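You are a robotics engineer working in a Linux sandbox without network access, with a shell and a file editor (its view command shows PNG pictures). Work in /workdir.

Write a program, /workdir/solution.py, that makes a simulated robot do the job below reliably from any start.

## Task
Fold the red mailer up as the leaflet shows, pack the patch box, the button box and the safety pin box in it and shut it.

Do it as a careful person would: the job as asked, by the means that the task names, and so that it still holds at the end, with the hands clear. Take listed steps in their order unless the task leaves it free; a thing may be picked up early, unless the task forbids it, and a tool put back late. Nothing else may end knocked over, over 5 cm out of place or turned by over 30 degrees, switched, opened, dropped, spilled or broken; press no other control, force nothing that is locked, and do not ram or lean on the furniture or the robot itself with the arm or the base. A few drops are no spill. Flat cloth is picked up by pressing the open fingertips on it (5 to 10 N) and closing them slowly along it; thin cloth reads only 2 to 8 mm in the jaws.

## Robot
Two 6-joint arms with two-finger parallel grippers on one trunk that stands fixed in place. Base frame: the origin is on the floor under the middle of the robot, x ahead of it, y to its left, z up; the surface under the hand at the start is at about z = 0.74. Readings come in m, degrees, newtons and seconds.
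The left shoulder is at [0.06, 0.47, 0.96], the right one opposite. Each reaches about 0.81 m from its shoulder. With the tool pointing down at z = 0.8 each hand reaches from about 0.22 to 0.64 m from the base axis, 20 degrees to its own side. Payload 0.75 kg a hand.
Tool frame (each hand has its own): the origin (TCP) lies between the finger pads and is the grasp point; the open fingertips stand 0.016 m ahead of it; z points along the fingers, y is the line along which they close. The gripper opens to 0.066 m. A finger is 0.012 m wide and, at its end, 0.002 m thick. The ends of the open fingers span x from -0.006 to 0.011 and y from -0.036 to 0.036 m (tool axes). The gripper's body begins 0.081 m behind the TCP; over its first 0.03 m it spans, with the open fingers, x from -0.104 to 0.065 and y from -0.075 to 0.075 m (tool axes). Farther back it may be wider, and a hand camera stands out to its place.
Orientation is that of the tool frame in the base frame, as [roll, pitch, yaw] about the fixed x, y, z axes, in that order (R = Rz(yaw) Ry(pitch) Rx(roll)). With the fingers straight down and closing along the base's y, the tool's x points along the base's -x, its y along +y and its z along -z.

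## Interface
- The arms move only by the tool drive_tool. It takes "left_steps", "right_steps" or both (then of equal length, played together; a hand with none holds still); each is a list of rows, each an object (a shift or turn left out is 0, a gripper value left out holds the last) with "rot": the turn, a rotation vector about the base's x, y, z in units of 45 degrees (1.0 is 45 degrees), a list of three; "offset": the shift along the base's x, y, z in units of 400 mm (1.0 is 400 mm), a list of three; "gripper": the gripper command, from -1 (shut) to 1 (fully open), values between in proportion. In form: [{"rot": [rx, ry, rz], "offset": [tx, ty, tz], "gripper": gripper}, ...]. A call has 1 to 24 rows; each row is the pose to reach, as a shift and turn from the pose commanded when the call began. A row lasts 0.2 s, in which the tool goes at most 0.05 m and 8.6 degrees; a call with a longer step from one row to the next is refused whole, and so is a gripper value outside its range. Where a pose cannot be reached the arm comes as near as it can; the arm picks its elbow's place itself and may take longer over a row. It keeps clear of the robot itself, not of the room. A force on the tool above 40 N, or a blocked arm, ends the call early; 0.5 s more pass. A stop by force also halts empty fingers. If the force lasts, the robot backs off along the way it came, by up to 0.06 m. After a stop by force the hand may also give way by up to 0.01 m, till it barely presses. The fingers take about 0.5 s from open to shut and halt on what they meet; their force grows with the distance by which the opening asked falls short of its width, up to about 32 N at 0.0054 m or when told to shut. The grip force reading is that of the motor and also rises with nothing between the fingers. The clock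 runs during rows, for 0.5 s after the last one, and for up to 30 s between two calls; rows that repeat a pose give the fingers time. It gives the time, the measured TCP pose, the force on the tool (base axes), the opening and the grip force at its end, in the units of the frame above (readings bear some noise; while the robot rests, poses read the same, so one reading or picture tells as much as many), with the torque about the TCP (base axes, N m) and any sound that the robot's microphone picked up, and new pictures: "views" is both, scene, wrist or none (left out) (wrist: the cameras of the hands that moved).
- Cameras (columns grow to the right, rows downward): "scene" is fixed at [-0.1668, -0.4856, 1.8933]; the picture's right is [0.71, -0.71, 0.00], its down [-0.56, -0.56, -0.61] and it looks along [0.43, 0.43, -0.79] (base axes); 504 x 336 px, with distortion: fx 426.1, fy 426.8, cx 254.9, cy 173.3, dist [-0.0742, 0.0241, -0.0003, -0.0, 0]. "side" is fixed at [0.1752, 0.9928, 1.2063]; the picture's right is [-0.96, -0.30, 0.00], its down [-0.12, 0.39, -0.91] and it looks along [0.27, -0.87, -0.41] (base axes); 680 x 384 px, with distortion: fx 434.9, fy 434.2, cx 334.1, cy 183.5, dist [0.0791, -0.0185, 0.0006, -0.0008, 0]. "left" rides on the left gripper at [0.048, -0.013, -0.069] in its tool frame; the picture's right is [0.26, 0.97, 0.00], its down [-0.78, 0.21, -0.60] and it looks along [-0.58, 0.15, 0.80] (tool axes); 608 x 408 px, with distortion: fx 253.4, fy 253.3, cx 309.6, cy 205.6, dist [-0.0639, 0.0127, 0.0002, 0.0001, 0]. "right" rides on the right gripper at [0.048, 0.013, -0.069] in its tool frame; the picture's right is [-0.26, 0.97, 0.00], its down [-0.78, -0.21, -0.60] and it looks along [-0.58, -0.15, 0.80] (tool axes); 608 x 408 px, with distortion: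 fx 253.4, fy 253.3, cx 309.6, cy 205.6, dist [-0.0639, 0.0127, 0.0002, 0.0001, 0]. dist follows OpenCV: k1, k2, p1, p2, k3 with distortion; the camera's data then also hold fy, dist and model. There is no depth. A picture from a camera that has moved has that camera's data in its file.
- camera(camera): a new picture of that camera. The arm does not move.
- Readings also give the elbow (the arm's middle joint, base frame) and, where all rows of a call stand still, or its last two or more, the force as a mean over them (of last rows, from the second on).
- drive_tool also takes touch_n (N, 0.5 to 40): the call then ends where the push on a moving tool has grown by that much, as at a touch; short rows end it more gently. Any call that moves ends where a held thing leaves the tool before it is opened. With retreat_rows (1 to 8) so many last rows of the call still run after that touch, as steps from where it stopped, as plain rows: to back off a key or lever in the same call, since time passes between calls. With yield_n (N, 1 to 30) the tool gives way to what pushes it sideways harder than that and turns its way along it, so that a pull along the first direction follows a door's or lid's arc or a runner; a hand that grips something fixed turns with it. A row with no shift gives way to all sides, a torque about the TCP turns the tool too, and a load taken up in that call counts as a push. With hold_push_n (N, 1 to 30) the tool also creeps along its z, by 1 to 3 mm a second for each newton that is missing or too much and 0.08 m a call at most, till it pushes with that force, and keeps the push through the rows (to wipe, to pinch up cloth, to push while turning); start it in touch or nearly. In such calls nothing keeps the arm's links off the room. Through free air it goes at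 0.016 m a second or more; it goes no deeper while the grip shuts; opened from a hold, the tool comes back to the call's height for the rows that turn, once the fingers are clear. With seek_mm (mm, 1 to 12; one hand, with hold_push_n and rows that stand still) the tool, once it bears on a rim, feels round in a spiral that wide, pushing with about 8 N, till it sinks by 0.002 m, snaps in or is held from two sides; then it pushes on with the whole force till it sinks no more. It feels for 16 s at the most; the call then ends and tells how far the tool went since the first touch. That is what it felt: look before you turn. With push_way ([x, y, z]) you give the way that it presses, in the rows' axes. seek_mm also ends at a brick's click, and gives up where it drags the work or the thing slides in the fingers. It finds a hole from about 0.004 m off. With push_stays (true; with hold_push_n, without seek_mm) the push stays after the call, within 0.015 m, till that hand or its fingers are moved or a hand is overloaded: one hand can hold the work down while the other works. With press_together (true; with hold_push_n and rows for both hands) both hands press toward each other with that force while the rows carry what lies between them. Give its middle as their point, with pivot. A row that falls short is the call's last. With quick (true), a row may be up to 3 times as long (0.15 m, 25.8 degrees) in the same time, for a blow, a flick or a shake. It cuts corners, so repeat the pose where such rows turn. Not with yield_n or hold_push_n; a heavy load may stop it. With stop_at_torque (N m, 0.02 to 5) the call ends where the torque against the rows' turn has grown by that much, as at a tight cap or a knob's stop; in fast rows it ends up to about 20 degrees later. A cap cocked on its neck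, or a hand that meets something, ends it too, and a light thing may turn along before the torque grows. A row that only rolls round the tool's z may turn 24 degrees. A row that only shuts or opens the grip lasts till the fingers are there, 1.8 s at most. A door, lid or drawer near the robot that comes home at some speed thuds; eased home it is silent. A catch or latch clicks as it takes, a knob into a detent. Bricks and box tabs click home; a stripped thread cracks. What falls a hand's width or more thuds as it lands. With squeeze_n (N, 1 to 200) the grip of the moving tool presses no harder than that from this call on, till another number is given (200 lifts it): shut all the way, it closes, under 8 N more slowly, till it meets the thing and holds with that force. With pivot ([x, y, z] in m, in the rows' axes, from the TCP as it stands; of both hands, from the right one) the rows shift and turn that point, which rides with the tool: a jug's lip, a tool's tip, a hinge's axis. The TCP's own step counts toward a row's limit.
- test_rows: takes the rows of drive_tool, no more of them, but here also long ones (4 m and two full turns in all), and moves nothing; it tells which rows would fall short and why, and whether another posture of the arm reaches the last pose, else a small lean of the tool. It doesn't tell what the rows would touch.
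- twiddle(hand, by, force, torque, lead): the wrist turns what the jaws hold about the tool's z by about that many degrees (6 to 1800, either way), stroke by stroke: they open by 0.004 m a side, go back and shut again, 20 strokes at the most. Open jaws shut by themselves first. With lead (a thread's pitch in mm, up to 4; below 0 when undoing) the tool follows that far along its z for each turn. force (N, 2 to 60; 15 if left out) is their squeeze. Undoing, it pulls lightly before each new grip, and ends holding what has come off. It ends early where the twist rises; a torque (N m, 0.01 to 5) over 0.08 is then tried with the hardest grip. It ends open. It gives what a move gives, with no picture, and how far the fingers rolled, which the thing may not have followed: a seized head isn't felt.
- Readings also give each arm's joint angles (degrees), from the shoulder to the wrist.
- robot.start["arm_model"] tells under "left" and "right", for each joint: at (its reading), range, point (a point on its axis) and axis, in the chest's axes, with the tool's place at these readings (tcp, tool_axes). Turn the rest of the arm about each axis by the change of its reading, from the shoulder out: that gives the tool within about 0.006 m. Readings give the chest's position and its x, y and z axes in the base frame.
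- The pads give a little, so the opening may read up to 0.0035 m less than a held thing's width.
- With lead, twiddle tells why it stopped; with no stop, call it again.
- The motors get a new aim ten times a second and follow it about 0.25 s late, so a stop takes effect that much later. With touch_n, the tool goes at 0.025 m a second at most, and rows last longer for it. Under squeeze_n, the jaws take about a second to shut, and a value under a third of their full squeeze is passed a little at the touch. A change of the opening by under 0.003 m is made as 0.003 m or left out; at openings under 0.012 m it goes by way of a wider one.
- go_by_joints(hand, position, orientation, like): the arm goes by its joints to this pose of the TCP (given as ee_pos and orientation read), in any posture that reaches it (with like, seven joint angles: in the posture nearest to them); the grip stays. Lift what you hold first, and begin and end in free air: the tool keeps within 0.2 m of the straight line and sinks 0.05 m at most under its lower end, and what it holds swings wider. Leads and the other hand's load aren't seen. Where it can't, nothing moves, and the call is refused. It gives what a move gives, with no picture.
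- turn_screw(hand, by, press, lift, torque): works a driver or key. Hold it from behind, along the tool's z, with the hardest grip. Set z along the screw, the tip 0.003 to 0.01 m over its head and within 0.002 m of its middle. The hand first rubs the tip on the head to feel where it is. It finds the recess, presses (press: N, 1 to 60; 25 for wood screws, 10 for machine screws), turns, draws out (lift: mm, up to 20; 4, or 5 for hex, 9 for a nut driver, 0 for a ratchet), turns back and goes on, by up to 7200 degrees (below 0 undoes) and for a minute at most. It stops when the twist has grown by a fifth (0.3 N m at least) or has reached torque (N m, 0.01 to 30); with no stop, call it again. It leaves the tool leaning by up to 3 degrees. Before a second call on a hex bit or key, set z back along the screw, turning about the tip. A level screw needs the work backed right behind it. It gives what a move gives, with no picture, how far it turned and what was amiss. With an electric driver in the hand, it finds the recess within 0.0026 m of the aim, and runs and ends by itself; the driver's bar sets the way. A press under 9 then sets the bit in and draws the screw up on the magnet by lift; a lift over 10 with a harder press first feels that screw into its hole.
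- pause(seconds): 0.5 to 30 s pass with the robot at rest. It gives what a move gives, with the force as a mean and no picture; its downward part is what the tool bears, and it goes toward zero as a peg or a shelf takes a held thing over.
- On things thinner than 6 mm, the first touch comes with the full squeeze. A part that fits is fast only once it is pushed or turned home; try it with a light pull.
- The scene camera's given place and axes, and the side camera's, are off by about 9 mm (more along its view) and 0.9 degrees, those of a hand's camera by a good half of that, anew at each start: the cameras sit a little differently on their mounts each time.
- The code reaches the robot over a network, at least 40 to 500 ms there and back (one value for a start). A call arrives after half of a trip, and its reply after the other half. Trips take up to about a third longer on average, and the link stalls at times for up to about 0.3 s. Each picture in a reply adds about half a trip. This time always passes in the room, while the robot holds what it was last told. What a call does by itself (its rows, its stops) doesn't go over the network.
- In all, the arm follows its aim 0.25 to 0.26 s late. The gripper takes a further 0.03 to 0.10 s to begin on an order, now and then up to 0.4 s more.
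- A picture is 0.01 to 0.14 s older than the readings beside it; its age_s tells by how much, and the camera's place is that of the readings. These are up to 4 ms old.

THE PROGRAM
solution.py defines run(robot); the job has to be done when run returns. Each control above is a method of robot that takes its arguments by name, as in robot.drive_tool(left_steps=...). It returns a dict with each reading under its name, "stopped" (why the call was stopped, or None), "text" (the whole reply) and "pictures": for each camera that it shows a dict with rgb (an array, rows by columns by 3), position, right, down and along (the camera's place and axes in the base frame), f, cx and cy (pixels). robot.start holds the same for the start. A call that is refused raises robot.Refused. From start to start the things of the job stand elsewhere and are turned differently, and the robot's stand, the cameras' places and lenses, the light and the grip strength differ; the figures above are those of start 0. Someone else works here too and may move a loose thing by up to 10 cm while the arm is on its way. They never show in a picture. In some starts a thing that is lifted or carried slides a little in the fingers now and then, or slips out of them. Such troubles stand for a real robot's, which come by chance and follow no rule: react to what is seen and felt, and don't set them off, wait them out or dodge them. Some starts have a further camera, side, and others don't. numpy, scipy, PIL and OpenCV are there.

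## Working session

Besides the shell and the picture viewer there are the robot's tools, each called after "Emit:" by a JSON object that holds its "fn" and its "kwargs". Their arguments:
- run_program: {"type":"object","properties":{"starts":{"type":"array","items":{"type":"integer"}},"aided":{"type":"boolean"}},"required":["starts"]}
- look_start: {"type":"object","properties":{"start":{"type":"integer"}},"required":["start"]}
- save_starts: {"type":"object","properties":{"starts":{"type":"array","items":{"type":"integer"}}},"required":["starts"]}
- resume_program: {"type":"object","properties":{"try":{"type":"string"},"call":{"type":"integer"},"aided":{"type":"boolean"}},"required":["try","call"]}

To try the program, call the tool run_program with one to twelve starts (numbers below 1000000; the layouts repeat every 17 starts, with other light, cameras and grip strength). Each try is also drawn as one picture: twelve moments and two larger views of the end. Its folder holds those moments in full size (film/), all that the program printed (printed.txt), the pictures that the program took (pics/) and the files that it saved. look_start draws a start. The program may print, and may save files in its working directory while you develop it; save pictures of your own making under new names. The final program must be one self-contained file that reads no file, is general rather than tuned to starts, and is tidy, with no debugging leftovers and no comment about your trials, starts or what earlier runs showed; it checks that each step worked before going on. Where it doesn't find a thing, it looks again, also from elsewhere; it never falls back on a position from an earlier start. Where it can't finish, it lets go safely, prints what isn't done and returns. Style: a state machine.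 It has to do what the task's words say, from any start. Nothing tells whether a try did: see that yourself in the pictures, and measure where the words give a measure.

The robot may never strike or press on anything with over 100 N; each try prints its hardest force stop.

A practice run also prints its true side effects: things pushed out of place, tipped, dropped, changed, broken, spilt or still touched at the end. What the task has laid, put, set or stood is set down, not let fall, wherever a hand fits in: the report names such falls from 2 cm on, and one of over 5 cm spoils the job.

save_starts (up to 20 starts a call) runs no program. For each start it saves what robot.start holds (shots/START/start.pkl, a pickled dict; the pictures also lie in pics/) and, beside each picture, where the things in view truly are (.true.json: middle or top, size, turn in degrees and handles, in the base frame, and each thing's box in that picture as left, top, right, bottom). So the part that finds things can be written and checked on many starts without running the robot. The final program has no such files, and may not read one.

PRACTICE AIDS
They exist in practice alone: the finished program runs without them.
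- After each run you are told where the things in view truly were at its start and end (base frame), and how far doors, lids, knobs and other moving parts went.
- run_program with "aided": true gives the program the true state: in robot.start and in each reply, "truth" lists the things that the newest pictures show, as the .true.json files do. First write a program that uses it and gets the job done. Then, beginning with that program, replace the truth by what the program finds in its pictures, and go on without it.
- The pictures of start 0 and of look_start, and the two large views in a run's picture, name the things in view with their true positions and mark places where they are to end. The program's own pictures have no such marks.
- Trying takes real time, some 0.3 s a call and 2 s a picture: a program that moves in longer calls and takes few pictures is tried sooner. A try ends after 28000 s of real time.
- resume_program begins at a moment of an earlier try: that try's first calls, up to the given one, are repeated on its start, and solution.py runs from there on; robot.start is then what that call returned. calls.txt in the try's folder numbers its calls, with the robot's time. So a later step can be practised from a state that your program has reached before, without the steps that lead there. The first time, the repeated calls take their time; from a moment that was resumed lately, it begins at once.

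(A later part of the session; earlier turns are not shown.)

```bash
cd /workdir; cat src/a_geometry.py; cat src/c_arm.py
```

```text
"""Folds a roll-end mailer, packs three small boxes into it and shuts it.

Lengths are in metres and angles in degrees, except in the mailer's own frame, which is in
millimetres: X from the front wall toward the lid, Y to the left, Z up from the table.
"""
import math

import cv2
import numpy as np
from scipy.optimize import least_squares
from scipy.spatial.transform import Rotation

A = np.array
EX, EY, EZ = np.eye(3)
TABLE = 0.74
CARD = 0.003


class Trouble(Exception):
    """A step did not work and cannot be put right."""


def unit(v):
    v = A(v, float)
    return v / np.linalg.norm(v)


def rotm(v):
    return cv2.Rodrigues(A(v, float))[0]


def rotv(R):
    return Rotation.from_matrix(R).as_rotvec()


def rot(axis, deg):
    return rotm(unit(axis) * math.radians(deg))


def rz(deg):
    return rot(EZ, deg)


def cosd(a):
    return math.cos(math.radians(a))


def sind(a):
    return math.sin(math.radians(a))


def turn_between(R0, R1):
    return math.degrees(np.linalg.norm(rotv(R1 @ R0.T)))


def aim(azimuth, tilt, roll=0):
    """Axes of a hand whose fingers lean by tilt from straight down toward azimuth.

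    With no roll the fingers lie side by side and the hand's camera is beneath them; a roll of 90
    puts one finger under the other and the camera on the left."""
    return rz(azimuth) @ rot(EY, -tilt) @ np.diag([-1.0, 1.0, -1.0]) @ rz(roll)


def arc(cx, cy, r, a0, a1):
    return [(cx + r * cosd(a), cy + r * sind(a)) for a in np.linspace(a0, a1, 5)]


def make_panels():
    """name: (parent, point on the crease, its axis, outline), all as the blank lies flat."""
    panels = {}

    def add(name, parent, pivot, axis, outline):
        poly = A(outline, float) / 1000
        if cv2.contourArea(poly.astype('float32'), True) < 0:
            poly = poly[::-1]
        panels[name] = (parent, A([*pivot, 1.5]) / 1000, A(axis, float), poly)

    add('base', None, (0, 0), EZ, [(-59, -98.3), (59, -98.3), (59, 98.3), (-59, 98.3)])
    add('front', 'base', (-59, 0), EY,
        [(-59, -95), (-59, 95), (-132, 95)] + arc(-132, 0, 10, 90, -90) + [(-132, -95)])
    add('back', 'base', (59, 0), -EY, [(59, -95), (59, 95), (132.2, 95), (132.2, -95)])
    add('lid', 'back', (132.2, 0), -EY, [(132.2, -87.2), (132.2, 87.2), (247, 87.2), (247, -87.2)])
    add('tuck', 'lid', (247, 0), -EY,
        [(247, -82.3), (247, 82.3)] + arc(294.7, 64.3, 18, 90, 0) + arc(294.7, -64.3, 18, 0, -90))
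    ear = [(62, 95), (130, 95), (127.5, 125), (114, 149.8), (62, 149.8)]
    wing = [(134, 87.2), (239.5, 87.2), (217, 151), (183, 151), (170, 142), (159.7, 133),
            (147.7, 119.4), (138.3, 104)]
    for side, s in (('l', 1), ('r', -1)):
        for name, parent, y, k, outline in (
                ('fe', 'front', 95, -1, ear), ('be', 'back', 95, 1, ear), ('w', 'lid', 87.2, 1, wing),
                ('o', 'base', 98.3, 1, [(-60.2, 98.3), (60.2, 98.3), (60.2, 171.3), (-60.2, 171.3)]),
                ('t', side + 'o', 171.3, 1, [(-57, 171.3), (57, 171.3), (57, 178.2), (-57, 178.2)]),
                ('i', side + 't', 178.2, 1, [(-56, 178.2), (56, 178.2), (53.2, 248.5), (-53.2, 248.5)])):
            add(side + name, parent, (0, s * y), s * EX, [(k * u, s * v) for u, v in outline])
    return panels


PANELS = make_panels()


def panel_frames(angles):
    """name: (R, t), which take a panel from the flat blank to its place at these crease angles."""
    frames = {}
    for name, (parent, pivot, axis, _) in PANELS.items():
        if parent is None:
            frames[name] = (np.eye(3), np.zeros(3))
        else:
            R = rot(axis, angles.get(name, 0.0))
            Rp, tp = frames[parent]
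            frames[name] = (Rp @ R, tp + Rp @ (pivot - R @ pivot))
    return frames


class Place:
    """Where the mailer's base lies on the table."""

    def __init__(self, x, y, yaw):
        self.x, self.y, self.yaw = x, y, yaw
        self.R, self.t = rz(yaw), A([x, y, TABLE])

    def at(self, *mm):
        return self.t + self.R @ np.ravel(mm) / 1000

    def local(self, p):
        return (A(p) - self.t) @ self.R * 1000


PLAY = A([0.19, 0.47, 0.42, 0.2, 0.21, 0.22])
PLAY_PER_LOAD = A([0, 0.09, 0, 0, 0, 0])
SAG_PER_LOAD = A([0, 0.205, 0.09, 0.68, 0.38, 0])
GIVE = A([0.44, 0.2, 0.2, 0.7, 0.42, 2.0])
TIP_IN_TOOL = A([0.0045, 0, 0.016])
UPPER_ARM, FOREARM, HAND = A([0.05955, 0, 0.3]), 0.3, 0.1997
OPEN = 0.066


class Arm:
    """One arm: its kinematics, the corrections found for them, its readings and its last command.

    The tip frame has the tool's axes and lies midway between the very ends of the fingers."""

    def __init__(self, side, start):
        self.side, self.sign = side, -1 if side == 'left' else 1
        model = start['arm_model'][side]
        self.shoulder = A(model['point'][1]) + A(start['chest position']).round(3)
        self.limits = np.delete(A(model['range']), 2, 0)
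        self.offsets, self.shift = np.zeros(6), np.zeros(3)
        self.read(start)
        view = View(start['pictures'][side])
        p, R = self.forward(self.q)
        self.lens_R, self.lens_t = R.T @ view.R, R.T @ (view.t - p)
        self.lens_given = self.lens_R, self.lens_t
        self.tip_R, self.tip_t = self.lens_R.T, self.lens_R.T @ (TIP_IN_TOOL - self.lens_t)
        self.grip, self.push = OPEN, np.zeros(3)
        self.command, self.aim, self.way, self.trim = (p, R), self.q.copy(), np.zeros(6), np.zeros(6)
        self.goal = self.tip()
        self.sights = []

    def chain(self, q):
        R1 = rz(self.sign * q[0])
        R2 = R1 @ rot(EY, q[1])
        R3 = R2 @ rot(EY, q[2])
        R4 = R3 @ rz(self.sign * q[3])
        R = R4 @ rot(EY, q[4]) @ rz(self.sign * q[5])
        elbow = self.shoulder + R2 @ UPPER_ARM
        wrist = elbow + R3[:, 2] * FOREARM
        axes = A([self.sign * EZ, R1[:, 1], R1[:, 1], self.sign * R3[:, 2], R4[:, 1], self.sign * R[:, 2]])
        return A([self.shoulder, self.shoulder, elbow, wrist, wrist, wrist]), axes, wrist + R[:, 2] * HAND, R

    def forward(self, q):
        return self.chain(q)[2:]

    def jacobian(self, q):
        points, axes, p, _ = self.chain(q)
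        return np.vstack([np.cross(axes, p - points).T, axes.T]) * math.radians(1)

    def inverse(self, p, R, like=None):
        """Joint angles for a pose of the tool: with the wrist bent down, or nearest to the angles `like`."""
        w = p - R[:, 2] * HAND - self.shoulder
        a, b, d = np.linalg.norm(UPPER_ARM), FOREARM, np.linalg.norm(w)
        if d > a + b:
            return None
        azimuth = math.degrees(math.atan2(w[1], w[0]))
        upper = math.degrees(math.acos(w[2] / d) - math.acos((a * a + d * d - b * b) / (2 * a * d)))
        bend = 180 - math.degrees(math.acos((a * a + b * b - d * d) / (2 * a * b)))
        kink = math.degrees(math.atan2(UPPER_ARM[0], UPPER_ARM[2]))
        M = (rz(azimuth) @ rot(EY, upper + bend)).T @ R
        wrist = np.degrees([math.atan2(M[1, 2], M[0, 2]), math.acos(np.clip(M[2, 2], -1, 1)),
                            math.atan2(M[2, 1], -M[2, 0])])
        q = A([self.sign * azimuth, upper - kink, bend + kink,
               self.sign * wrist[0], wrist[1], self.sign * wrist[2]])
        if like is None:
            return q
        ways = [like + (v - like + 180) % 360 - 180 for v in (q, q * [1, 1, 1, 1, -1, 1] + [0, 0, 0, 180, 0, 180])]
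        return min(ways, key=lambda v: abs(v - like).sum())

    def read(self, reply):
        """Takes in a reply; the joint angles are sharpened by the finer reading of the tool's pose."""
        q = np.delete(A(reply[self.side + '_joint angles'], float), 2)
        seen = Rotation.from_euler('xyz', reply[self.side + '_orientation'], degrees=True).as_matrix()
        p, R = self.forward(q)
        weight = np.repeat([1 / 1e-4, 1 / 7e-4], 3)
        J = self.jacobian(q) * weight[:, None]
        miss = np.append(A(reply[self.side + '_ee_pos']) - p, rotv(seen @ R.T)) * weight
        self.q = q + np.linalg.solve(J.T @ J + np.eye(6) / 0.04 ** 2, J.T @ miss)
        self.width = reply[self.side + '_width']
        self.force = A(reply[self.side + '_contact_force'])

    def camera(self, q=None):
        p, R = self.forward((self.q if q is None else q) + self.offsets)
        return p + self.shift + R @ self.lens_t, R @ self.lens_R

    def tip(self, q=None):
        p, R = self.camera(q)
        return p + R @ self.tip_t, R @ self.tip_R

    def solve(self, p, R, like=None):
        """The joint readings at which the tip frame truly has this pose, or None."""
        tool = R @ self.tip_R.T @ self.lens_R.T
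        q = self.inverse(p - R @ self.tip_R.T @ self.tip_t - tool @ self.lens_t - self.shift, tool, like)
        if q is None:
            return None
        q = q - self.offsets
        return q if np.all(q > self.limits[:, 0] + 2) and np.all(q < self.limits[:, 1] - 1.5) else None

    def loads(self, q):
        """The torques that the arm's own weight puts on its joints."""
        points, axes, p, R = self.chain(q)
        shoulder, elbow, wrist = points[1:4]
        masses = ((0.8, shoulder + (elbow - shoulder) * 0.7), (0.32, elbow + (wrist - elbow) * 0.35),
                  (0.42, elbow + (wrist - elbow) * 0.85), (0.115, wrist + R[:, 2] * 0.045),
                  (0.6, p + R @ A([-0.02, 0, -0.1])))
        return A([sum(axes[j] @ np.cross(c - points[j], -9.81 * m * EZ) for m, c in masses[max(j - 1, 0):])
                  for j in range(6)])

    def give(self, q, push):
        """How far the soft joints must be commanded beyond q for the fingertips to push with this force."""
        points, axes, p, R = self.chain(q)
        return GIVE * (np.cross(axes, p + R @ TIP_IN_TOOL - points) @ push)

    def lead(self, q):
        """The tool pose to command so that the joints, which sag and trail by their friction, come to q."""
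        change = q - self.aim
        moves = abs(change) > 0.04
        self.trim = np.where(moves & (change * self.way < 0), 0, self.trim)
        self.way = np.where(moves, np.sign(change), self.way)
        self.aim = np.where(moves, q, self.aim)
        load = self.loads(q)
        return self.forward(q + (PLAY + PLAY_PER_LOAD * abs(load)) * self.way - SAG_PER_LOAD * load + self.trim)

    def correct(self):
        """Has the next command take out what the joints of a hand in free air are still short of."""
        q = self.solve(*self.goal, self.aim)
        miss = q - self.q
        off = abs(miss) > 0.07
        self.trim = np.where(off, np.where(miss * self.way > 0, self.trim + miss, 0), self.trim)
        self.way, self.aim = np.where(off, np.sign(miss), self.way), q

    def restart(self):
        """After a call that ended early the command lies where the tool has got to."""
        self.command, self.aim = self.forward(self.q), self.q.copy()
        self.way, self.trim, self.push, self.goal = np.zeros(6), np.zeros(6), np.zeros(3), self.tip()

    def find_fingers(self, view):
        fit = fit_pose(view, self.tip_R, self.tip_t, lambda eye: finger_edges(self.width), finger_on_light,
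                       (40, 25, 12, 6, 3), (0.005, 0.01))
        if fit and fit['hits'] > 55:
            self.tip_R, self.tip_t = fit['R'], fit['t']
            self.goal = self.tip()
            return True
        return False


def calibrate(arms, places):
    """Fits joint offsets, camera mounts and the blank's places to all sights of the flat blank."""
    slack = np.concatenate([[0.7, 0.7, 0.8, 2.0, 2.0, 4.0], [0.002] * 3, [0.005] * 3, [0.01] * 3])

    def apply(x):
        for arm, v in zip(arms, x[:15 * len(arms)].reshape(-1, 15) * slack):
            arm.offsets, arm.shift = v[:6], v[6:9]
            arm.lens_t, arm.lens_R = arm.lens_given[1] + v[9:12], rotm(v[12:]) @ arm.lens_given[0]
        return [Place(p.x + v[0] / 100, p.y + v[1] / 100, p.yaw + v[2])
                for p, v in zip(places, x[15 * len(arms):].reshape(-1, 3))]

    def misses(x):
        moved, out = apply(x), [x[:15 * len(arms)], x[15 * len(arms):] / 10]
        for arm in arms:
            for q, index, fit, root in arm.sights:
                t, R = arm.camera(q)
                dR = R.T @ moved[index].R @ fit['R'].T
                out.append(root @ np.append(R.T @ (moved[index].t - t) - dR @ fit['t'], rotv(dR)))
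        return np.concatenate(out)

    best = least_squares(misses, np.zeros(15 * len(arms) + 3 * len(places)), loss='soft_l1', f_scale=2,
                         max_nfev=12, diff_step=None)
    places = apply(best.x)
    for arm in arms:
        arm.goal = arm.tip(arm.aim)
    return places


def sight(arm, view, place, index):
    """Notes how the camera of this arm sees the flat blank, for the calibration."""
    fit = fit_blank(view, place)
    if fit:
        spread = np.linalg.inv(fit['info']) * 0.8 ** 2 + np.diag([3e-4 ** 2] * 3 + [1e-3 ** 2] * 3)
        arm.sights.append((arm.q.copy(), index, fit, np.linalg.cholesky(np.linalg.inv(spread)).T))
    return fit


class Rig:
    """Both arms, moved along paths of their true fingertips."""

    def __init__(self, robot):
        self.robot = robot
        self.left, self.right = Arm('left', robot.start), Arm('right', robot.start)
        self.arms = (self.left, self.right)
        self.heard = []

    def take(self, reply):
        for arm in self.arms:
            arm.read(reply)
        self.heard += [line for line in reply['text'].split('\n') if 'sound' in line or 'heard' in line]
        return reply

    def look(self, arm):
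        view = View(self.robot.camera(camera=arm.side)['pictures'][arm.side])
        view.t, view.R = arm.camera()
        return view

    def move(self, paths, step=0.025, turn=6.0, **options):
        """paths: for each arm the same number of waypoints (point, axes, opening, push); None keeps a value.

        Tells whether the move ran to its end."""
        rows = {arm: [] for arm in paths}
        last = {arm: (*arm.goal, arm.grip, arm.push) for arm in paths}
        legs = list(zip(*paths.values()))
        for leg, points in enumerate(legs, 1):
            ends = {arm: [old if new is None else new for new, old in zip((*point, np.zeros(3)), last[arm])]
                    for arm, point in zip(paths, points)}
            count = math.ceil(max(max(1, np.linalg.norm(p - last[arm][0]) / step, turn_between(last[arm][1], R) / turn,
                                      np.linalg.norm(push - last[arm][3]) / 6)
                                  for arm, (p, R, _, push) in ends.items()) - 1e-3)
            shares = np.arange(1, count + 1) / count
            if leg == len(legs):
                shares = np.append(shares[:-1], 1 - A([0.45, 0.15, 0]) / count)
            for arm, (p, R, grip, push) in ends.items():
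                p0, R0, grip0, push0 = last[arm]
                for s in shares:
                    pose = p0 + (p - p0) * s, rotm(rotv(R @ R0.T) * s) @ R0
                    q = arm.solve(*pose, rows[arm][-1][1] if rows[arm] else arm.aim)
                    if q is None:
                        raise Trouble(f'the {arm.side} hand cannot reach {pose[0].round(3)}')
                    rows[arm].append((pose, q, grip0 + (grip - grip0) * s, push0 + (push - push0) * s))
            last = ends
        total = len(next(iter(rows.values())))
        size = math.ceil(total / math.ceil(total / 24))
        for first in range(0, total, size):
            steps = {}
            for arm in paths:
                p0, R0 = arm.command
                steps[arm.side + '_steps'] = []
                for arm.goal, q, arm.grip, arm.push in rows[arm][first:first + size]:
                    arm.command = p, R = self.within_row(arm.command, arm.lead(q + arm.give(q, arm.push)))
                    steps[arm.side + '_steps'].append(dict(
                        offset=((p - p0) / 0.4).tolist(), rot=(rotv(R @ R0.T) / math.radians(45)).tolist(),
                        gripper=float(np.clip(2 * arm.grip / OPEN - 1, -1, 1))))
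            reply = self.take(self.robot.drive_tool(**steps, **options))
            if reply['stopped'] or 'short by' in reply['text']:
                for arm in paths:
                    arm.restart()
                return False
        return True

    @staticmethod
    def within_row(old, new):
        share = min(1, 0.049 / (np.linalg.norm(new[0] - old[0]) + 1e-9),
                    8.5 / (turn_between(old[1], new[1]) + 1e-9))
        return old[0] + (new[0] - old[0]) * share, rotm(rotv(new[1] @ old[1].T) * share) @ old[1]

    def jump(self, arm, p, R, like=None):
        """Goes by the joints through free air; afterwards the commanded pose is known exactly."""
        q = arm.solve(p, R, like)
        if q is None:
            raise Trouble(f'the {arm.side} hand cannot reach {p.round(3)}')
        arm.aim, arm.trim = arm.q.copy(), np.zeros(6)
        arm.command = tool, axes = arm.lead(q)
        self.take(self.robot.go_by_joints(
            hand=arm.side, position=tool.tolist(), like=np.insert(q, 2, 0).tolist(),
            orientation=Rotation.from_matrix(axes).as_euler('xyz', degrees=True).tolist()))
        arm.goal, arm.push = (p, R), np.zeros(3)

    def go(self, arm, p=None, R=None, grip=None, push=np.zeros(3), **options):
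        return self.move({arm: [(p, R, grip, push)]}, **options)

    def settle(self, *arms, within=0.001):
        """Takes out what is left of the error of hands that hang in free air."""
        for _ in range(3):
            off = [arm for arm in arms if np.linalg.norm(arm.tip()[0] - arm.goal[0]) > within
                   or turn_between(arm.tip()[1], arm.goal[1]) > 1.2]
            if not off:
                return
            for arm in off:
                arm.correct()
            self.move({arm: [(None, None, None)] for arm in off})
```

```bash
cd /workdir; cat exp_job.py; cat body.py; cat b.sh mk.sh; cat lab.py
```

```text
NAMES={'front':'front wall','back':'back wall','lid':'lid','tuck':'tuck flap'}
for _s,_w in (('l','left'),('r','right')):
    NAMES.update({_s+'fe':_w+' front ear',_s+'be':_w+' back ear',_s+'w':_w+' lid wing',_s+'o':_w+' outer wall',_s+'t':_w+' wall top',_s+'i':_w+' inner wall'})
class Job:
    def __init__(self,rig):
        self.rig=rig; self.place=rig.place; self.angles={}
        if lab.DRY:
            import mock; mock.Mock.job=self
    def pose(self,point,az,tilt,roll=0,grip=0.0,lower=False,push=(0,0,0)):
        R=self.place.R@aim(az,tilt,roll); p=self.place.at(point)
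        if lower: p=p+R[:,1]*np.sign(R[2,1])*grip/2
        return p,R,grip,self.place.R@A(push,float)
    def where(self,arm,lower=False):
        p,R=arm.tip()
        return self.place.local(p-R[:,1]*np.sign(R[2,1])*arm.width/2 if lower else p)
    def truth(self,tag='',cam=None,place=False,**expect):
        P=self.rig.robot
        if lab.DRY:
            self.angles.update(expect); print(tag); return
        if cam: P.camera(camera=cam)
        for k,n in NAMES.items():
            if n in P.T: self.angles[k]=P.T[n]['now']
        m=P.T.get('red mailer'); s=''
        if m:
            s='at %s yaw %+.0f tilt %s'%(self.place.local(m['centre']).round(),m['yaw']+90-self.place.yaw,m['tilt'])
            if place: self.place=exact_place(P)
        print('[%d]'%P.n,tag,s,' '.join('%s=%.0f'%(k,v) if abs(v)>5 else '%s=%.1f'%(k,v) for k,v in self.angles.items() if abs(v)>.5 and NAMES[k] in P.T))
    def snap(self):
        if lab.DRY: self.rig.robot._r.snap()
def exact_place(P):
    m=P.T['red mailer']; pl=truth_place(P); U=[(0,0)]; V=[m['centre'][:2]]
    for n,u in (('front wall',(-59,0)),('back wall',(59,0)),('left outer wall',(0,98.3)),('right outer wall',(0,-98.3))):
        if n in P.T: U.append(u); V.append(P.T[n]['pivot'][:2])
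    U=A(U)/1000; V=A(V); f=least_squares(lambda x:np.append((U@rz(x[2])[:2,:2].T+x[:2]-V).ravel(),(x[2]-pl.yaw)*.001),[pl.x,pl.y,pl.yaw]); return Place(*f.x)
def drag(J,arm,pt,goal,az=90,grip=.045,tilt=0,depth=7):
    rig=J.rig; pl=J.place
    rig.go(arm,*J.pose((*pt,25),az,tilt,grip=grip)); rig.go(arm,*J.pose((*pt,3-depth),az,tilt,grip=grip),step=.006); way=[]
    for s in np.linspace(0,1,5)[1:]:
        J.place=Place(pl.x+(goal.x-pl.x)*s,pl.y+(goal.y-pl.y)*s,pl.yaw+(goal.yaw-pl.yaw)*min(1,s*1.2)); way.append(J.pose((*pt,3-depth),az,tilt,grip=grip))
    rig.move({arm:way},step=.01,turn=2); rig.go(arm,*J.pose((*pt,25),az,tilt,grip=grip))
def hold(J,arm,pt,az,tilt,roll=0,force=20,jump=True):
    rig=J.rig
    (rig.jump if jump else rig.go)(arm,*J.pose((*pt,60),az,tilt,roll)[:2]); rig.go(arm,*J.pose((*pt,15),az,tilt,roll))
    z=3+(5 if roll==0 else 2.3)*sind(tilt)
    rig.move({arm:[J.pose((*pt,z),az,tilt,roll),J.pose((*pt,z),az,tilt,roll,push=(0,0,-force))]},step=.006); print('hold',J.where(arm),arm.force)
def on(panel,point,**angles):
    R,t=panel_frames(angles)[panel]; return (R@A(point,float)/1000+t)*1000
def pry(J,arm,panel,edge,out,holder,roll,angle=45,F=8,tilt=10,g=OPEN,hinge=None):
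    "edge: (X,Y) on the panel's edge; out: azimuth of its outward normal"
    rig=J.rig; n=A([cosd(out),sind(out),0]); z=2.3*sind(tilt); hinge=hinge or panel
    def at(gap,Z,a=0,F=0,N=0):
        p=on(panel,A([*edge,Z])+n*gap,**{hinge:a}); d=unit(A([*holder,1.5])-A([*edge,1.5])); d=panel_frames({hinge:a})[panel][0]@d
        return J.pose(p,out+180,tilt,roll,g,True,push=d*F-EZ*N)
    def show(tag): J.truth('   %s %s %s'%(tag,J.where(arm,True),J.place.R.T@arm.force))
    rig.move({arm:[at(8,25)]}); rig.move({arm:[at(6,6),at(5.5,z),at(5.5,z,N=1.5)]},step=.005); show('down'); z=J.where(arm,True)[2]
    rig.move({arm:[at(-1.5,z,F=3,N=3),at(-1.5,z,F=F+2,N=3)]},step=.003); show('push')
    rig.move({arm:[at(-1.5,z,a,F) for a in np.linspace(0,angle,6)[1:]]},step=.005); show('lift')
    rig.move({arm:[at(0,z,angle),at(10,z,angle)]},step=.005); show('free')
def lever(J,arm,panel,edge,out,roll,lean=0,angle=36,N=16,S=9,wait=4,steps=1):
    rig=J.rig; n=A([cosd(out),sind(out),0]); R0=rot(n,lean)@aim(out+180,1.7,roll); z=2.05+4.9*sind(abs(lean))
    def at(gap,up=0,a=0,N=0,grip=OPEN):
        Rp,t=panel_frames({panel:a})[panel]; p=A([*edge,z+up])+n*(gap-33)
        return J.place.at((Rp@p/1000+t)*1000),J.place.R@Rp@R0,grip,-EZ*N
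    def show(tag): J.truth('   %s %s %s w=%.1f'%(tag,J.where(arm,True),J.place.R.T@arm.force,arm.width*1000))
    rig.go(arm,*at(4,30)); rig.go(arm,*at(4,5),step=.01); rig.settle(arm); rig.move({arm:[at(4),at(4,N=N)]},step=.005); show('down')
    rig.move({arm:[at(2,N=N,grip=.054)]*3},squeeze_n=S); show('shut')
    for k in range(steps):
        rig.move({arm:[at(2,0,a,N,.054) for a in angle*(k+np.linspace(0,1,4)[1:])/steps]},turn=3); show('lift')
    rig.robot.pause(seconds=wait)
    rig.move({arm:[at(2,0,angle,N/2,OPEN),at(4,3,angle),at(4,30,angle)]},squeeze_n=200); show('free')
def carried(J,panel,pose,**angles):
    "a pose given on the flat blank, carried along with the panel"
    Rp,t=panel_frames(angles)[panel]; pl=J.place; M=pl.R@Rp@pl.R.T
    return (pl.t+pl.R@t+M@(pose[0]-pl.t),M@pose[1],*pose[2:])
def flipped(arm,pose):
    q=arm.inverse(pose[0]-pose[1][:,2]*.016,pose[1])*[1,1,1,1,-1,1]+[0,0,0,180,0,180]; return (q+180)%360-180
def body(P):
    J=lab.load('024_start0','A',P,globals()); rig=J.rig; L,R=rig.arms
    def show(tag,cam=None,**k): J.truth('   %s %s %s'%(tag,J.where(L,True),J.place.R.T@L.force),cam,**k)
    rig.go(L,*J.pose((200,160,60),-90,10,-90,OPEN,True)); J.truth('','scene')
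    lever(J,L,'lw',(200,151),90,-90,-22,38,wait=2)
    J.truth('','scene',place=True,lw=30)
    lab.save(J,'B')
    def at(p,az,tilt): return J.pose(p,az,tilt,-90,OPEN,True)
    rig.go(L,*J.pose((190,130,110),-90,0,-90,OPEN)); P0=at((195,175,90),-90,58); rig.jump(L,*P0[:2],flipped(L,P0)); print(L.q)
    rig.move({L:[at((198,165,20),-90,60),at((198,160,5),-90,60),at((198,135,5),-90,61),at((198,125,28),-90,62),at((198,104,42),-90,62)]},step=.01); show('bend','scene')
    rig.move({L:[at((190,150,25),-90,62),at((162,150,8),-95,62)]}); rig.move({L:[at((158,100,4),-95,62)]},step=.008); show('under','scene',lw=38)
    rig.move({L:[at((157,97,16),-95,68)]},step=.006); show('up','scene',back=7)
    def fork(th,Y=72,tilt=78): return carried(J,'back',at((156,Y,-3),-95,tilt),back=th)
    rig.move({L:[fork(16,72,72)]},step=.006); show('in','scene',back=16)
    if not lab.DRY and J.angles['back']<8: return
    for th in (40,70,98):
        rig.move({L:[fork(t,72,min(72+t/4,88)) for t in (th-15,th)]},step=.015); show('fork %d'%th,'scene',back=th)
    P.pause(seconds=4)
    rig.move({L:[fork(80,72,88),fork(60,72,88),fork(50,72,86),fork(50,175,86)]}); show('out','scene',back=55,lid=5)
    lab.save(J,'C')
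    def at(p,az,tilt): return J.pose(p,az,tilt,-90,0)
    rig.move({L:[at((150,165,70),-110,65),at((135,90,45),-135,62),at(on('back',(118,50,-9),back=55),-145,64)]}); show('behind','scene')
    for th,az,tilt,Y in ((90,-160,55,30),(110,-165,50,20),(130,-170,45,20),(145,-170,42,20),(157,-170,42,20)):
        rig.go(L,*at(on('back',(118,Y,-4),back=th),az,tilt),step=.012); show('back %d'%th,'scene',back=th,lid=min(5,(100-th)*1.3))
    P.pause(seconds=8); show('held','side')
    rig.move({L:[at(on('back',(112,20,-6),back=th),-160,tilt) for th,tilt in ((140,45),(120,52),(100,58),(80,62))]}); show('released','scene',back=88,lid=-40)
    J.truth('','side'); lab.save(J,'D')
#!/bin/bash
# b.sh : builds solution.py from body.py and dry-runs it
cd /workdir; cat exp_cal.py exp_job.py body.py | ./mk.sh && ./dry.sh 2>&1 | grep -e MOCK -e "${1:-[LR]\.[rdcmaq]}" -e Error -e time -e Trouble -e hands -e line | cut -c1-220
#!/bin/bash
# usage: mk.sh < body(P) ; src/*.py + experiment body -> solution.py
cd /workdir; cat src/*.py > core.py
{ cat core.py; echo "
import sys; sys.path.insert(0,'/workdir')
import lab
def run(robot): lab.main(robot,body)"; cat; } > solution.py
python3 -c "import solution"
"dev harness: logging robot proxy, truth, checkpoints"
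import pickle, contextlib, glob, time, traceback, numpy as np
np.set_printoptions(precision=1,suppress=True,linewidth=170)
DRY=False
class Proxy:
    def __init__(s,robot,n0=0):
        s._r=robot; s.start=robot.start; s.Refused=robot.Refused; s.n=n0; s.log=[]; s.T={}; s.note('start',{},robot.start)
    def note(s,name,kw,r):
        if r.get('truth'): s.T={t['name'].replace('red mailer ',''):t for t in r['truth']}
        s.log.append(dict(n=s.n,name=name,kw=kw,r={k:v for k,v in r.items() if k!='pictures'}))
        if r.get('stopped'): print('   [%d] stopped:'%s.n,r['stopped'][:140])
        for l in r.get('text','').split('\n'):
            if 'short by' in l or 'sound' in l or 'heard' in l: print('   [%d]'%s.n,l[:200])
    def __getattr__(s,name):
        if name.startswith('_'): raise AttributeError(name)
        def f(**kw):
            s.n+=1; r=getattr(s._r,name)(**kw); s.note(name,kw,r); return r
        return f
    def angles(s,tag=''):
        m=s.T.get('red mailer',{})
        print('[%d]'%s.n,tag,m.get('centre'),m.get('yaw',-90)+90,m.get('tilt'),{short(k):v['now'] for k,v in s.T.items() if abs(v.get('now',0))>0.9})
def short(k):
    k=k.replace(' wall','').replace('lid wing','wing'); w=k.split()
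    return k if len(w)==1 else ''.join(x[0] for x in w)
def save(job,name):
    rig=getattr(job,'rig',job); r=rig.robot; rig.robot=None
    import copy
    pickle.dump((r.n,freeze(job)),open(f'ck_{name}.pkl','wb')); rig.robot=r; print('CHECKPOINT',name,'call',r.n)
def freeze(o,memo=None):
    memo={} if memo is None else memo
    if id(o) in memo: return memo[id(o)]
    if isinstance(o,dict): return {k:freeze(v,memo) for k,v in o.items()}
    if isinstance(o,(list,tuple)): return type(o)(freeze(v,memo) for v in o)
    if hasattr(o,'__dict__') and not callable(o):
        d=memo[id(o)]={'__cls':type(o).__name__}; d.update({k:freeze(v,memo) for k,v in o.__dict__.items()}); return d
    return o
def thaw(o,G,memo=None):
    memo={} if memo is None else memo
    if id(o) in memo: return memo[id(o)]
    if isinstance(o,dict):
        if '__cls' in o:
            x=memo[id(o)]=object.__new__(G[o['__cls']]); x.__dict__.update({k:thaw(v,G,memo) for k,v in o.items() if k!='__cls'}); return x
        return {k:thaw(v,G,memo) for k,v in o.items()}
    if isinstance(o,(list,tuple)): return type(o)(thaw(v,G,memo) for v in o)
    return o
def load(run,name,P,G):
    n,o=pickle.load(open(glob.glob(f'/workdir/runs/{run}/ck_{name}.pkl')[0],'rb')); job=thaw(o,G); rig=getattr(job,'rig',job); rig.robot=P
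    for a in rig.arms:
        if not hasattr(a,'push'): a.push=np.zeros(3)
    if P is not None: P.n=n
    return job
def main(robot,body):
    with open('out.txt','w',buffering=1) as f, contextlib.redirect_stdout(f):
        P=Proxy(robot); t=time.time()
        try: body(P)
        except Exception: traceback.print_exc(file=f)
        finally: pickle.dump(P.log,open('log.pkl','wb')); print('real time %.0f s'%(time.time()-t))
```

```bash
cd /workdir; ./b.sh 'L\.[rdcmaq]'; cat src/b_vision.py; cat exp_cal.py
```

```text
      ~ jump R.f+:base=0 R.f-:base=0 L.q6=1
      ~ drive L.rail-table=11 R.f+:base=0 R.f-:base=0
      ~ drive L.f+:lw=0 L.rail-table=11 R.f+:base=0 R.f-:base=0
      ~ drive L.f+:lw=0 L.rail-table=6 R.f+:base=0 R.f-:base=0
      ~ drive L.f+:lid=0 L.f+:lw=0 L.rail-table=7 R.f+:base=0 R.f-:base=0
      ~ drive L.rail:lid=0 L.rail:tuck=0 L.rail:lw=0 R.f+:base=0 R.f-:base=0 L.q5=121
      ~ drive L.f+:back=0 L.f+:lid=0 L.f-:lid=0 L.f-:lw=0 L.rail:lid=0 L.rail:tuck=0 L.rail:lw=0 L.motor:lid=0 L.motor:tuck=0 L.motor:lw=0 L.d405:lid=0 L.d405:tuck=8 L.cam:lid=1 L.cam:lw=0 L.arm:tuck=2 R.f+:base=0 R.f-:b
      ~ drive L.f+:back=0 L.f-:back=0 L.f-:lid=0 R.f+:base=0 R.f-:base=0 L.q5=136
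      ~ drive L.f+:back=0 L.f-:back=0 L.f-:lid=0 R.f+:base=0 R.f-:base=0 L.q5=141
      ~ drive L.f+:back=0 L.f-:back=0 L.rail:lid=4 R.f+:base=0 R.f-:base=0 R.d405:lid=5 L.q5=142
      ~ drive L.f+:back=0 L.f-:back=0 L.rail:lid=2 L.rail:tuck=5 R.f+:base=0 R.f-:base=0 R.d405:lid=0 R.d405:tuck=8 L.q5=142
      ~ drive R.f+:base=0 R.f-:base=0 R.d405:lid=3 R.d405:tuck=1 L.q5=141
sim time 62
class View:
    """A picture with its lens and the place of its camera."""

    def __init__(self, picture):
        self.rgb = picture['rgb'].astype('float32')
        f = picture['f']
        self.K = A([[f, 0, picture['cx']], [0, picture.get('fy', f), picture['cy']], [0, 0, 1]])
        self.dist = A(picture.get('dist', [0] * 5), float)
        u, _, v = np.linalg.svd(np.column_stack([picture[k] for k in ('right', 'down', 'along')]))
        self.R, self.t = u @ v, A(picture['position'], float)

    def pixel(self, Q):
        """Pixels of points that are given in the camera's frame."""
        z = np.maximum(Q[..., 2], 1e-3)
        x, y = Q[..., 0] / z, Q[..., 1] / z
        k1, k2, p1, p2, k3 = self.dist
        r2 = np.minimum(x * x + y * y, 2.5)
        g = 1 + r2 * (k1 + r2 * (k2 + r2 * k3))
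        u = x * g + 2 * p1 * x * y + p2 * (r2 + 2 * x * x)
        v = y * g + p1 * (r2 + 2 * y * y) + 2 * p2 * x * y
        return np.stack([self.K[0, 0] * u + self.K[0, 2], self.K[1, 1] * v + self.K[1, 2]], -1)

    def project(self, P):
        return self.pixel((P - self.t) @ self.R)

    def inside(self, uv, margin=4):
        h, w = self.rgb.shape[:2]
        return ((uv[..., 0] > margin) & (uv[..., 0] < w - 1 - margin)
                & (uv[..., 1] > margin) & (uv[..., 1] < h - 1 - margin))

    def sample(self, uv):
        uv = uv.astype('float32')
        return cv2.remap(self.rgb, uv[..., 0], uv[..., 1], cv2.INTER_LINEAR)

    def normals(self, Q, along, outward):
        """Unit normals in the picture of edges that run along `along` through the points Q."""
        uv = self.pixel(Q)
        d = self.pixel(Q + along * 1e-4) - uv
        n = np.column_stack([d[:, 1], -d[:, 0]]) / (np.linalg.norm(d, axis=1, keepdims=True) + 1e-12)
        return uv, n * np.where(np.sum((self.pixel(Q + outward * 1e-4) - uv) * n, 1) < 0, -1, 1)[:, None]

    def gradients(self, Q, n):
        """How far the pixels move along n when the points Q move by a metre along each axis."""
        uv = self.pixel(Q)
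        return np.stack([np.sum((self.pixel(Q + e * 1e-5) - uv) * n, 1) / 1e-5 for e in np.eye(3)], 1)


def redness(c):
    return (c[..., 0] - c[..., 1]) / (c[..., 0] + c[..., 1] + 6)


def is_table(c):
    return (redness(c) < -0.02) & (c[..., 1] > 30) & (c[..., 1] > 0.97 * c[..., 2])


def card_on_table(c):
    """Rates each step of the profiles c as a change from card to table."""
    red, table = redness(c), is_table(c)
    ok = (red[:, :-14] > 0.17) & (red[:, 2:-12] > 0.17) & table[:, 12:-2] & table[:, 14:]
    return np.where(ok, red[:, 5:-9] - red[:, 9:-5], -9), c[..., 0] - c[..., 1]


def finger_on_light(c):
    """Rates each step of the profiles c as a change from a dark finger to something lighter."""
    v = c.max(2)
    dark, light = np.maximum(v[:, :-14], v[:, 2:-12]), np.minimum(v[:, 12:-2], v[:, 14:])
    ok = (dark < 70) & (light > 1.6 * dark + 12)
    return np.where(ok, (v[:, 9:-5] - v[:, 5:-9]) / (light + 5) - 0.1, -9), -v


def find_edges(view, uv, n, reach, rate):
    """Looks along the normals n for the edge that `rate` describes; gives its pixels and which are found."""
    steps = np.arange(-reach - 4, reach + 4.01, 0.5)
    score, level = rate(view.sample(uv[:, None] + n[:, None] * steps[None, :, None]))
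    score = score - 0.003 * abs(steps[7:-7])
    rows, k = np.arange(len(uv)), score.argmax(1)
    window = level[rows[:, None], k[:, None] + np.arange(15)]
    high, low = window[:, :3].mean(1, keepdims=True), window[:, -3:].mean(1, keepdims=True)
    share = np.clip((window - low) / np.maximum(high - low, 1), -0.2, 1.2)
    found = uv + n * (steps[k + 7] + (share.sum(1) - 7.5) * 0.5)[:, None]
    return found, (score[rows, k] > 0) & view.inside(found)


def fit_pose(view, R, t, edges, rate, reaches, slack):
    """Fits the pose (R, t) of a rigid thing in the camera's frame to its edges in the picture."""
    R0, t0 = R, t
    for reach in reaches:
        P, along, outward = edges(-R.T @ t)
        Q = P @ R.T + t
        uv, n = view.normals(Q, along @ R.T, outward @ R.T)
        found, good = find_edges(view, uv, n, reach, rate)
        good &= (Q[:, 2] > 0.02) & view.inside(uv)
        if good.sum() < 15:
            return None
        P, n, found = P[good], n[good], found[good]
        for _ in range(6):
            Q = P @ R.T + t
            miss = np.sum((found - view.pixel(Q)) * n, 1)
            G = view.gradients(Q, n)
            J = np.hstack([G, np.cross(Q, G)])
            scale = max(0.5, min(reach / 2, 1.5 * np.median(abs(miss))))
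            weight = 1 / (1 + (miss / scale) ** 2)
            info = J.T @ (J * weight[:, None])
            gone = np.append(t - R @ R0.T @ t0, rotv(R @ R0.T))
            prior = (2 * scale / np.repeat(slack, 3)) ** 2
            x = np.linalg.solve(info + np.diag(prior), J.T @ (weight * miss) - prior * gone)
            R, t = rotm(x[3:]) @ R, rotm(x[3:]) @ t + x[:3]
    return dict(R=R, t=t, info=info, hits=int((abs(miss) < 1).sum()), found=len(miss))


def make_rim():
    """Points on the outline of the flat blank and their outward normals."""
    shapes = [(p[3] * 1e4).astype('float32') for p in PANELS.values()]
    points, normals = [], []
    for name, (_, _, _, poly) in PANELS.items():
        for a, b in zip(poly, np.roll(poly, -1, 0)):
            length, d = np.linalg.norm(b - a), unit(b - a)
            out, count = A([d[1], -d[0]]), int(length / 0.004) - 1
            for s in np.linspace(0.004, length - 0.004, count) if count > 1 else [length / 2]:
                p = a + d * s
                covered = any(cv2.pointPolygonTest(shape, tuple((p + out * e) * 1e4), False) >= 0
                              for shape in shapes for e in (0.002, 0.007))
                tab = name in ('li', 'ri') and abs(out[1]) > 0.9 and 0.016 < abs(p[0]) < 0.046
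                if not covered and not tab:
                    points.append([*p, 0])
                    normals.append([*out, 0])
    return A(points), A(normals)


RIM, RIM_NORMALS = make_rim()


def blank_edges(eye):
    facing = np.sum((eye - RIM) * RIM_NORMALS, 1) > 0
    return RIM + np.where(facing, CARD / 2, CARD)[:, None] * EZ, np.cross(EZ, RIM_NORMALS), RIM_NORMALS


def fit_blank(view, place):
    """The pose of the flat blank in the camera's frame, if enough of its outline is seen."""
    fit = fit_pose(view, view.R.T @ place.R, view.R.T @ (place.t - view.t), blank_edges, card_on_table,
                   (40, 25, 14, 8, 4, 3), (0.04, 0.15))
    return fit if fit and fit['hits'] > 70 and fit['hits'] > 0.85 * fit['found'] else None


def finger_edges(width):
    """The edges of both fingertips that the hand's camera sees, in the frame of the tips."""
    points, along, outward = [], [], []
    for s in (1, -1):
        mirror = A([1, s, 1])
        for start, d, steps in (([4.86, 2.29, 0], [0.205, 0.415, -1], np.linspace(3, 25, 12)),
                                ([-4.86, 0, 0], [-0.357, 0.097, -1], np.linspace(3, 25, 12)),
                                ([-4.86, 0, 0], [1, 0, 0], np.linspace(1.5, 8.2, 10))):
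            for k in steps:
                p = A(start) + A(d) * k
                points.append((p / 1000 + EY * width / 2) * mirror)
                along.append(A(d) * mirror)
                outward.append(unit(p - [0, 2, -8]) * mirror)
    return A(points), A(along), A(outward)


def truth_place(P):
    m=P.T['red mailer']; return Place(m['centre'][0],m['centre'][1],m['yaw']+90)
def err(arm):
    p,R=arm.tip(); return np.append((p-arm.goal[0])*1000,np.degrees(rotv(R@arm.goal[1].T)))
```

```bash
cd /workdir; cat mock.py; cat dry.sh; cat sheet.py; cat probe.py
```

```text
"kinematic stand-in for offline path checks (no physics, no pictures); prints tight spots per call"
import pickle, numpy as np, core, lib0, chk, cv2
from scipy.spatial.transform import Rotation as Ro
class Mock:
    class Refused(Exception): pass
    job=None; quiet=False; shots=[]
    def __init__(s,start=0,rig=None):
        s.start=pickle.load(open(f'/workdir/shots/{start}/start.pkl','rb')); s.start['truth']=list(lib0.truth(start).values())
        s.a={h:core.Arm(h,s.start) for h in ('left','right')}; s.state={k:v for k,v in s.start.items() if k not in('arm_model',)}; s.g={'left':1,'right':1}; s.time=0; s.said=None
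        if rig:
            for a in rig.arms: s.a[a.side].command=a.command; s.a[a.side].q=a.q.copy(); s.g[a.side]=a.grip/.033-1
            s.update()
    def update(s):
        for h,a in s.a.items():
            p,R=a.forward(a.q); s.state.update({h+'_ee_pos':p.tolist(),h+'_orientation':Ro.from_matrix(R).as_euler('xyz',degrees=True).tolist(),h+'_joint angles':np.insert(a.q,2,0).tolist(),h+'_width':(s.g[h]+1)*.033})
    def now(s): return [a.q.copy() for a in s.a.values()],[(g+1)*.033 for g in s.g.values()]
    def check(s,trace,tag):
        j=Mock.job
        if j is None or Mock.quiet: return
        worst={}
        for qs,ws in trace[::-1][::3]:
            for k,v in chk.state(j.rig.arms,qs,ws,j.place,j.angles).items(): worst[k]=min(v,worst.get(k,1e9))
        out=[f'{k}={v:.0f}' for k,v in worst.items() if (v<(1.5 if '.f' in k else 8) if ':' in k else v<(25 if k=='hands' else 12))]
        for i,h in enumerate('LR'):
            Q=np.array([t[0][i] for t in trace])
            if np.ptp(Q,axis=0).max()>.5:
                if Q[:,1].max()>64: out.append(f'{h}.q2={Q[:,1].max():.0f}')
                if abs(Q[:,4]).min()<15: out.append(f'{h}.q6={abs(Q[:,4]).min():.0f}')
                if abs(Q[:,5]).max()>160: out.append(f'{h}.q7={abs(Q[:,5]).max():.0f}')
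                if abs(Q[:,3]).max()>120: out.append(f'{h}.q5={abs(Q[:,3]).max():.0f}')
        if out and out!=s.said: print('      ~',tag,' '.join(out))
        s.said=out
    def snap(s):
        j=Mock.job; Mock.shots.append(chk.draw(j.rig.arms,*s.now(),j.place,j.angles)); S=Mock.shots+[Mock.shots[0]*0]*(len(Mock.shots)%1); cv2.imwrite('/workdir/v/a.png',np.vstack(S))
    def drive_tool(s,**kw):
        c0={h:a.command for h,a in s.a.items()}; trace=[s.now()]; n=len(kw.get('left_steps') or kw.get('right_steps')); s.time+=n*.2+.8
        for i in range(n):
            for h,a in s.a.items():
                if not kw.get(h+'_steps'): continue
                p0,R0=c0[h]; row=kw[h+'_steps'][i]
                a.command=(p0+np.array(row['offset'])*.4,core.rotm(np.array(row['rot'])*np.pi/4)@R0); q=a.inverse(*a.command,a.q); s.g[h]=row['gripper']
                if q is None or np.any(q<a.limits[:,0]) or np.any(q>a.limits[:,1]): print('MOCK: out of reach',h,q); continue
                if abs(q-a.q).max()>25: print('MOCK: jump',h,a.q,q)
                G=a.loads(q); q=q+core.SAG_PER_LOAD*G; pl=core.PLAY+core.PLAY_PER_LOAD*abs(G); a.q=np.clip(a.q,q-pl,q+pl)
            trace.append(s.now())
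        s.check(trace,'drive'); s.update(); return dict(s.state)
    def go_by_joints(s,hand,position,orientation,like=None):
        a=s.a[hand]; a.command=(np.array(position),Ro.from_euler('xyz',orientation,degrees=True).as_matrix()); q=a.inverse(*a.command,np.delete(np.array(like),2)); q0=a.q; trace=[]; s.time+=3
        G=a.loads(q); q=q+core.SAG_PER_LOAD*G; pl=core.PLAY+core.PLAY_PER_LOAD*abs(G); q=np.clip(q0,q-pl,q+pl)
        for t in np.linspace(0,1,31): a.q=q0+(q-q0)*t; trace.append(s.now())
        s.check(trace,'jump'); s.update(); return dict(s.state)
    def camera(s,camera): return dict(s.state)
    def pause(s,seconds): return dict(s.state)
#!/bin/bash
# dry.sh [start] : runs solution.body on the kinematic mock
cd /workdir; python3 - <<F
import solution,mock,lab
lab.save=lambda *a:None; lab.DRY=True
P=lab.Proxy(mock.Mock(${1:-0})); solution.Rig.look=lambda s,a:None
old=lab.load
def load(run,name,P_,G):
    j=old(run,name,P_,G); P._r=mock.Mock(0,getattr(j,'rig',j)); mock.Mock.job=j if hasattr(j,'rig') else None; return j
lab.load=load
solution.body(P); print('sim time %.0f'%P._r.time)
F
import sys,glob,cv2,numpy as np
# sheet.py run cam cols scale [x0 y0 x1 y1] [first last]
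a=sys.argv; d=sorted(glob.glob(f'/workdir/runs/{int(a[1]):03d}_*'))[0]
fs=sorted(sum([glob.glob(f'{d}/pics/*_{c}.png') for c in a[2].split(',')],[]),key=lambda f:int(f.split('/')[-1].split('_')[0])); cols=int(a[3]); sc=float(a[4])
rest=list(map(int,a[5:])); crop=None
if len(rest)>=4: crop=rest[:4]; rest=rest[4:]
if rest: fs=[f for f in fs if rest[0]<=int(f.split('/')[-1].split('_')[0])<=rest[1]]
else: fs=[f for f in fs if not f.split('/')[-1].startswith('000')]
ims=[]
for f in fs:
    im=cv2.imread(f)
    if crop: im=im[crop[1]:crop[3],crop[0]:crop[2]]
    im=cv2.resize(im,None,fx=sc,fy=sc,interpolation=cv2.INTER_CUBIC if sc>1 else cv2.INTER_AREA); im=(255*(im/255.)**0.65).astype('uint8')
    cv2.putText(im,f.split('/')[-1][:-4],(4,16),0,0.55,(0,255,255),1); ims.append(im)
H=max(i.shape[0] for i in ims); W=max(i.shape[1] for i in ims)
ims=[np.pad(i,((0,H-i.shape[0]),(0,W-i.shape[1]),(0,0))) for i in ims]
while len(ims)%cols: ims.append(np.zeros_like(ims[0]))
cv2.imwrite('/workdir/v/a.png',np.vstack([np.hstack(ims[i:i+cols]) for i in range(0,len(ims),cols)])); print(len(fs))
"offline pose probing"
import core,chk,lab,numpy as np,pickle
from core import *
exec(open('/workdir/exp_job.py').read())
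S=pickle.load(open('/workdir/shots/0/start.pkl','rb')); L,R=Arm('left',S),Arm('right',S)
class _J: pass
J=_J(); J.place=Place(.415,.14,35); J.pose=lambda *a,**k:Job.pose(J,*a,**k)
def probe(arm,pose,angles={},like=None,other=None,tag='',thr=12):
    p,Rm,g=pose[:3]; q=arm.solve(p,Rm,like)
    if q is None:
        q=arm.inverse(p-Rm[:,2]*.016,Rm,like); print(tag,'unreachable',q); return None
    o=R if arm is L else L; qo,go=(o.q,OPEN) if other is None else other
    qs,ws=([q,qo],[g,go]) if arm is L else ([qo,q],[go,g])
    st=chk.state([L,R],qs,ws,J.place,angles)
    print(tag,q.round(),' '.join(f'{k}={v:.0f}' for k,v in st.items() if (k[0]==arm.side[0].upper() and v<(thr if '.f' not in k else 2)) or (k=='hands' and v<40))); return q
```

View /workdir/start0/pics/000_scene.png

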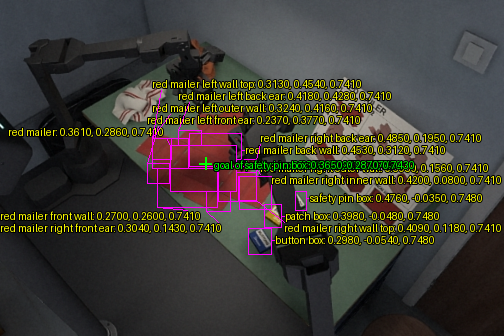

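Emit:
{"fn": "resume_program", "kwargs": {"try": "024_start0", "call": 125, "aided": true}}

```text
start 0: the program ran to its end; ended at 240 s after 22 calls; force stops 0; side effects: kit box is still touched; kit box left dust is still touched; picture: runs/028_start0/film.png
truly, at the start (base frame, m): red mailer middle [0.361, 0.286, 0.741], turned -74.0 degrees; patch box middle [0.398, -0.048, 0.748], turned -84.0 degrees; red mailer inside top [0.365, 0.287, 0.743], turned -74.0 degrees; button box middle [0.298, -0.054, 0.748], turned -105.0 degrees; safety pin box middle [0.476, -0.035, 0.748], turned -108.0 degrees; red mailer front wall middle [0.27, 0.26, 0.741], turned to 0.0 degrees (shut 90.0, open 0.0); red mailer right front ear middle [0.304, 0.143, 0.741], turned to -0.0 degrees (shut 90.0, open 0.0); red mailer right outer wall middle [0.398, 0.156, 0.741], turned to -0.0 degrees (shut 90.0, open 0.0); red mailer back wall middle [0.453, 0.312, 0.741], turned to -0.0 degrees (shut 90.0, open 0.0); red mailer right inner wall middle [0.42, 0.08, 0.741], turned to 0.0 degrees (shut 90.0, open 0.0); red mailer right wall top middle [0.409, 0.118, 0.741], turned to 0.0 degrees (shut 90.0, open 0.0); red mailer left front ear middle [0.237, 0.377, 0.741], turned to -0.0 degrees (shut 90.0, open 0.0); red mailer right back ear middle [0.485, 0.195, 0.741], turned to 0.0 degrees (shut 90.0, open 0.0); red mailer left outer wall middle [0.324, 0.416, 0.741], turned to -0.0 degrees (shut 90.0, open 0.0); red mailer left back ear middle [0.418, 0.428, 0.741], turned to 0.0 degrees (shut 90.0, open 0.0); red mailer left wall top middle [0.313, 0.454, 0.741], turned to 0.0 degrees (shut 90.0, open 0.0)
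truly, at the end (base frame, m): red mailer middle [0.409, 0.149, 0.741], turned -64.0 degrees; patch box middle [0.508, -0.232, 0.748], turned 180.0 degrees; red mailer inside top [0.412, 0.15, 0.743], turned -64.0 degrees; button box middle [0.51, -0.157, 0.748], turned -180.0 degrees; safety pin box middle [0.509, -0.307, 0.748], turned -180.0 degrees; red mailer left lid wing middle [0.53, 0.318, 0.787], turned to 66.2 degrees (shut 90.0, open 0.0); red mailer left back ear middle [0.439, 0.299, 0.746], turned to 0.0 degrees (shut 90.0, open 0.0); red mailer front wall middle [0.323, 0.106, 0.742], turned to 0.0 degrees (shut 90.0, open 0.0); red mailer right outer wall middle [0.469, 0.028, 0.742], turned to 0.0 degrees (shut 90.0, open 0.0); red mailer right front ear middle [0.378, -0.002, 0.742], turned to 0.0 degrees (shut 90.0, open 0.0); red mailer lid middle [0.577, 0.232, 0.762], turned to 2.9 degrees (shut 90.0, open 0.0); red mailer back wall middle [0.494, 0.191, 0.746], turned to 7.8 degrees (shut 90.0, open 0.0); red mailer right wall top middle [0.486, -0.008, 0.742], turned to -0.0 degrees (shut 90.0, open 0.0); red mailer right back ear middle [0.547, 0.081, 0.746], turned to 0.0 degrees (shut 90.0, open 0.0); red mailer left outer wall middle [0.349, 0.27, 0.742], turned to 0.0 degrees (shut 90.0, open 0.0); red mailer right inner wall middle [0.504, -0.043, 0.742], turned to 0.0 degrees (shut 90.0, open 0.0)
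truly, parts that move: red mailer front wall turns from 90 (shut) to 0 (open) degrees: 0 at the start, 0 to 0 on the way, 0 at the end; red mailer right front ear turns from 90 (shut) to 0 (open) degrees: -0 at the start, -0 to -0 on the way, 0 at the end; red mailer right outer wall turns from 90 (shut) to 0 (open) degrees: -0 at the start, -0 to -0 on the way, 0 at the end; red mailer back wall turns from 90 (shut) to 0 (open) degrees: -0 at the start, -0 to 7.8 on the way, 7.8 at the end; red mailer right inner wall turns from 90 (shut) to 0 (open) degrees: 0 at the start, 0 to 0 on the way, 0 at the end; red mailer right wall top turns from 90 (shut) to 0 (open) degrees: 0 at the start, 0 to 0 on the way, -0 at the end; red mailer left front ear turns from 90 (shut) to 0 (open) degrees: -0 at the start, -0 to -0 on the way, 0 at the end; red mailer right back ear turns from 90 (shut) to 0 (open) degrees: 0 at the start, 0 to 0 on the way, 0 at the end
```

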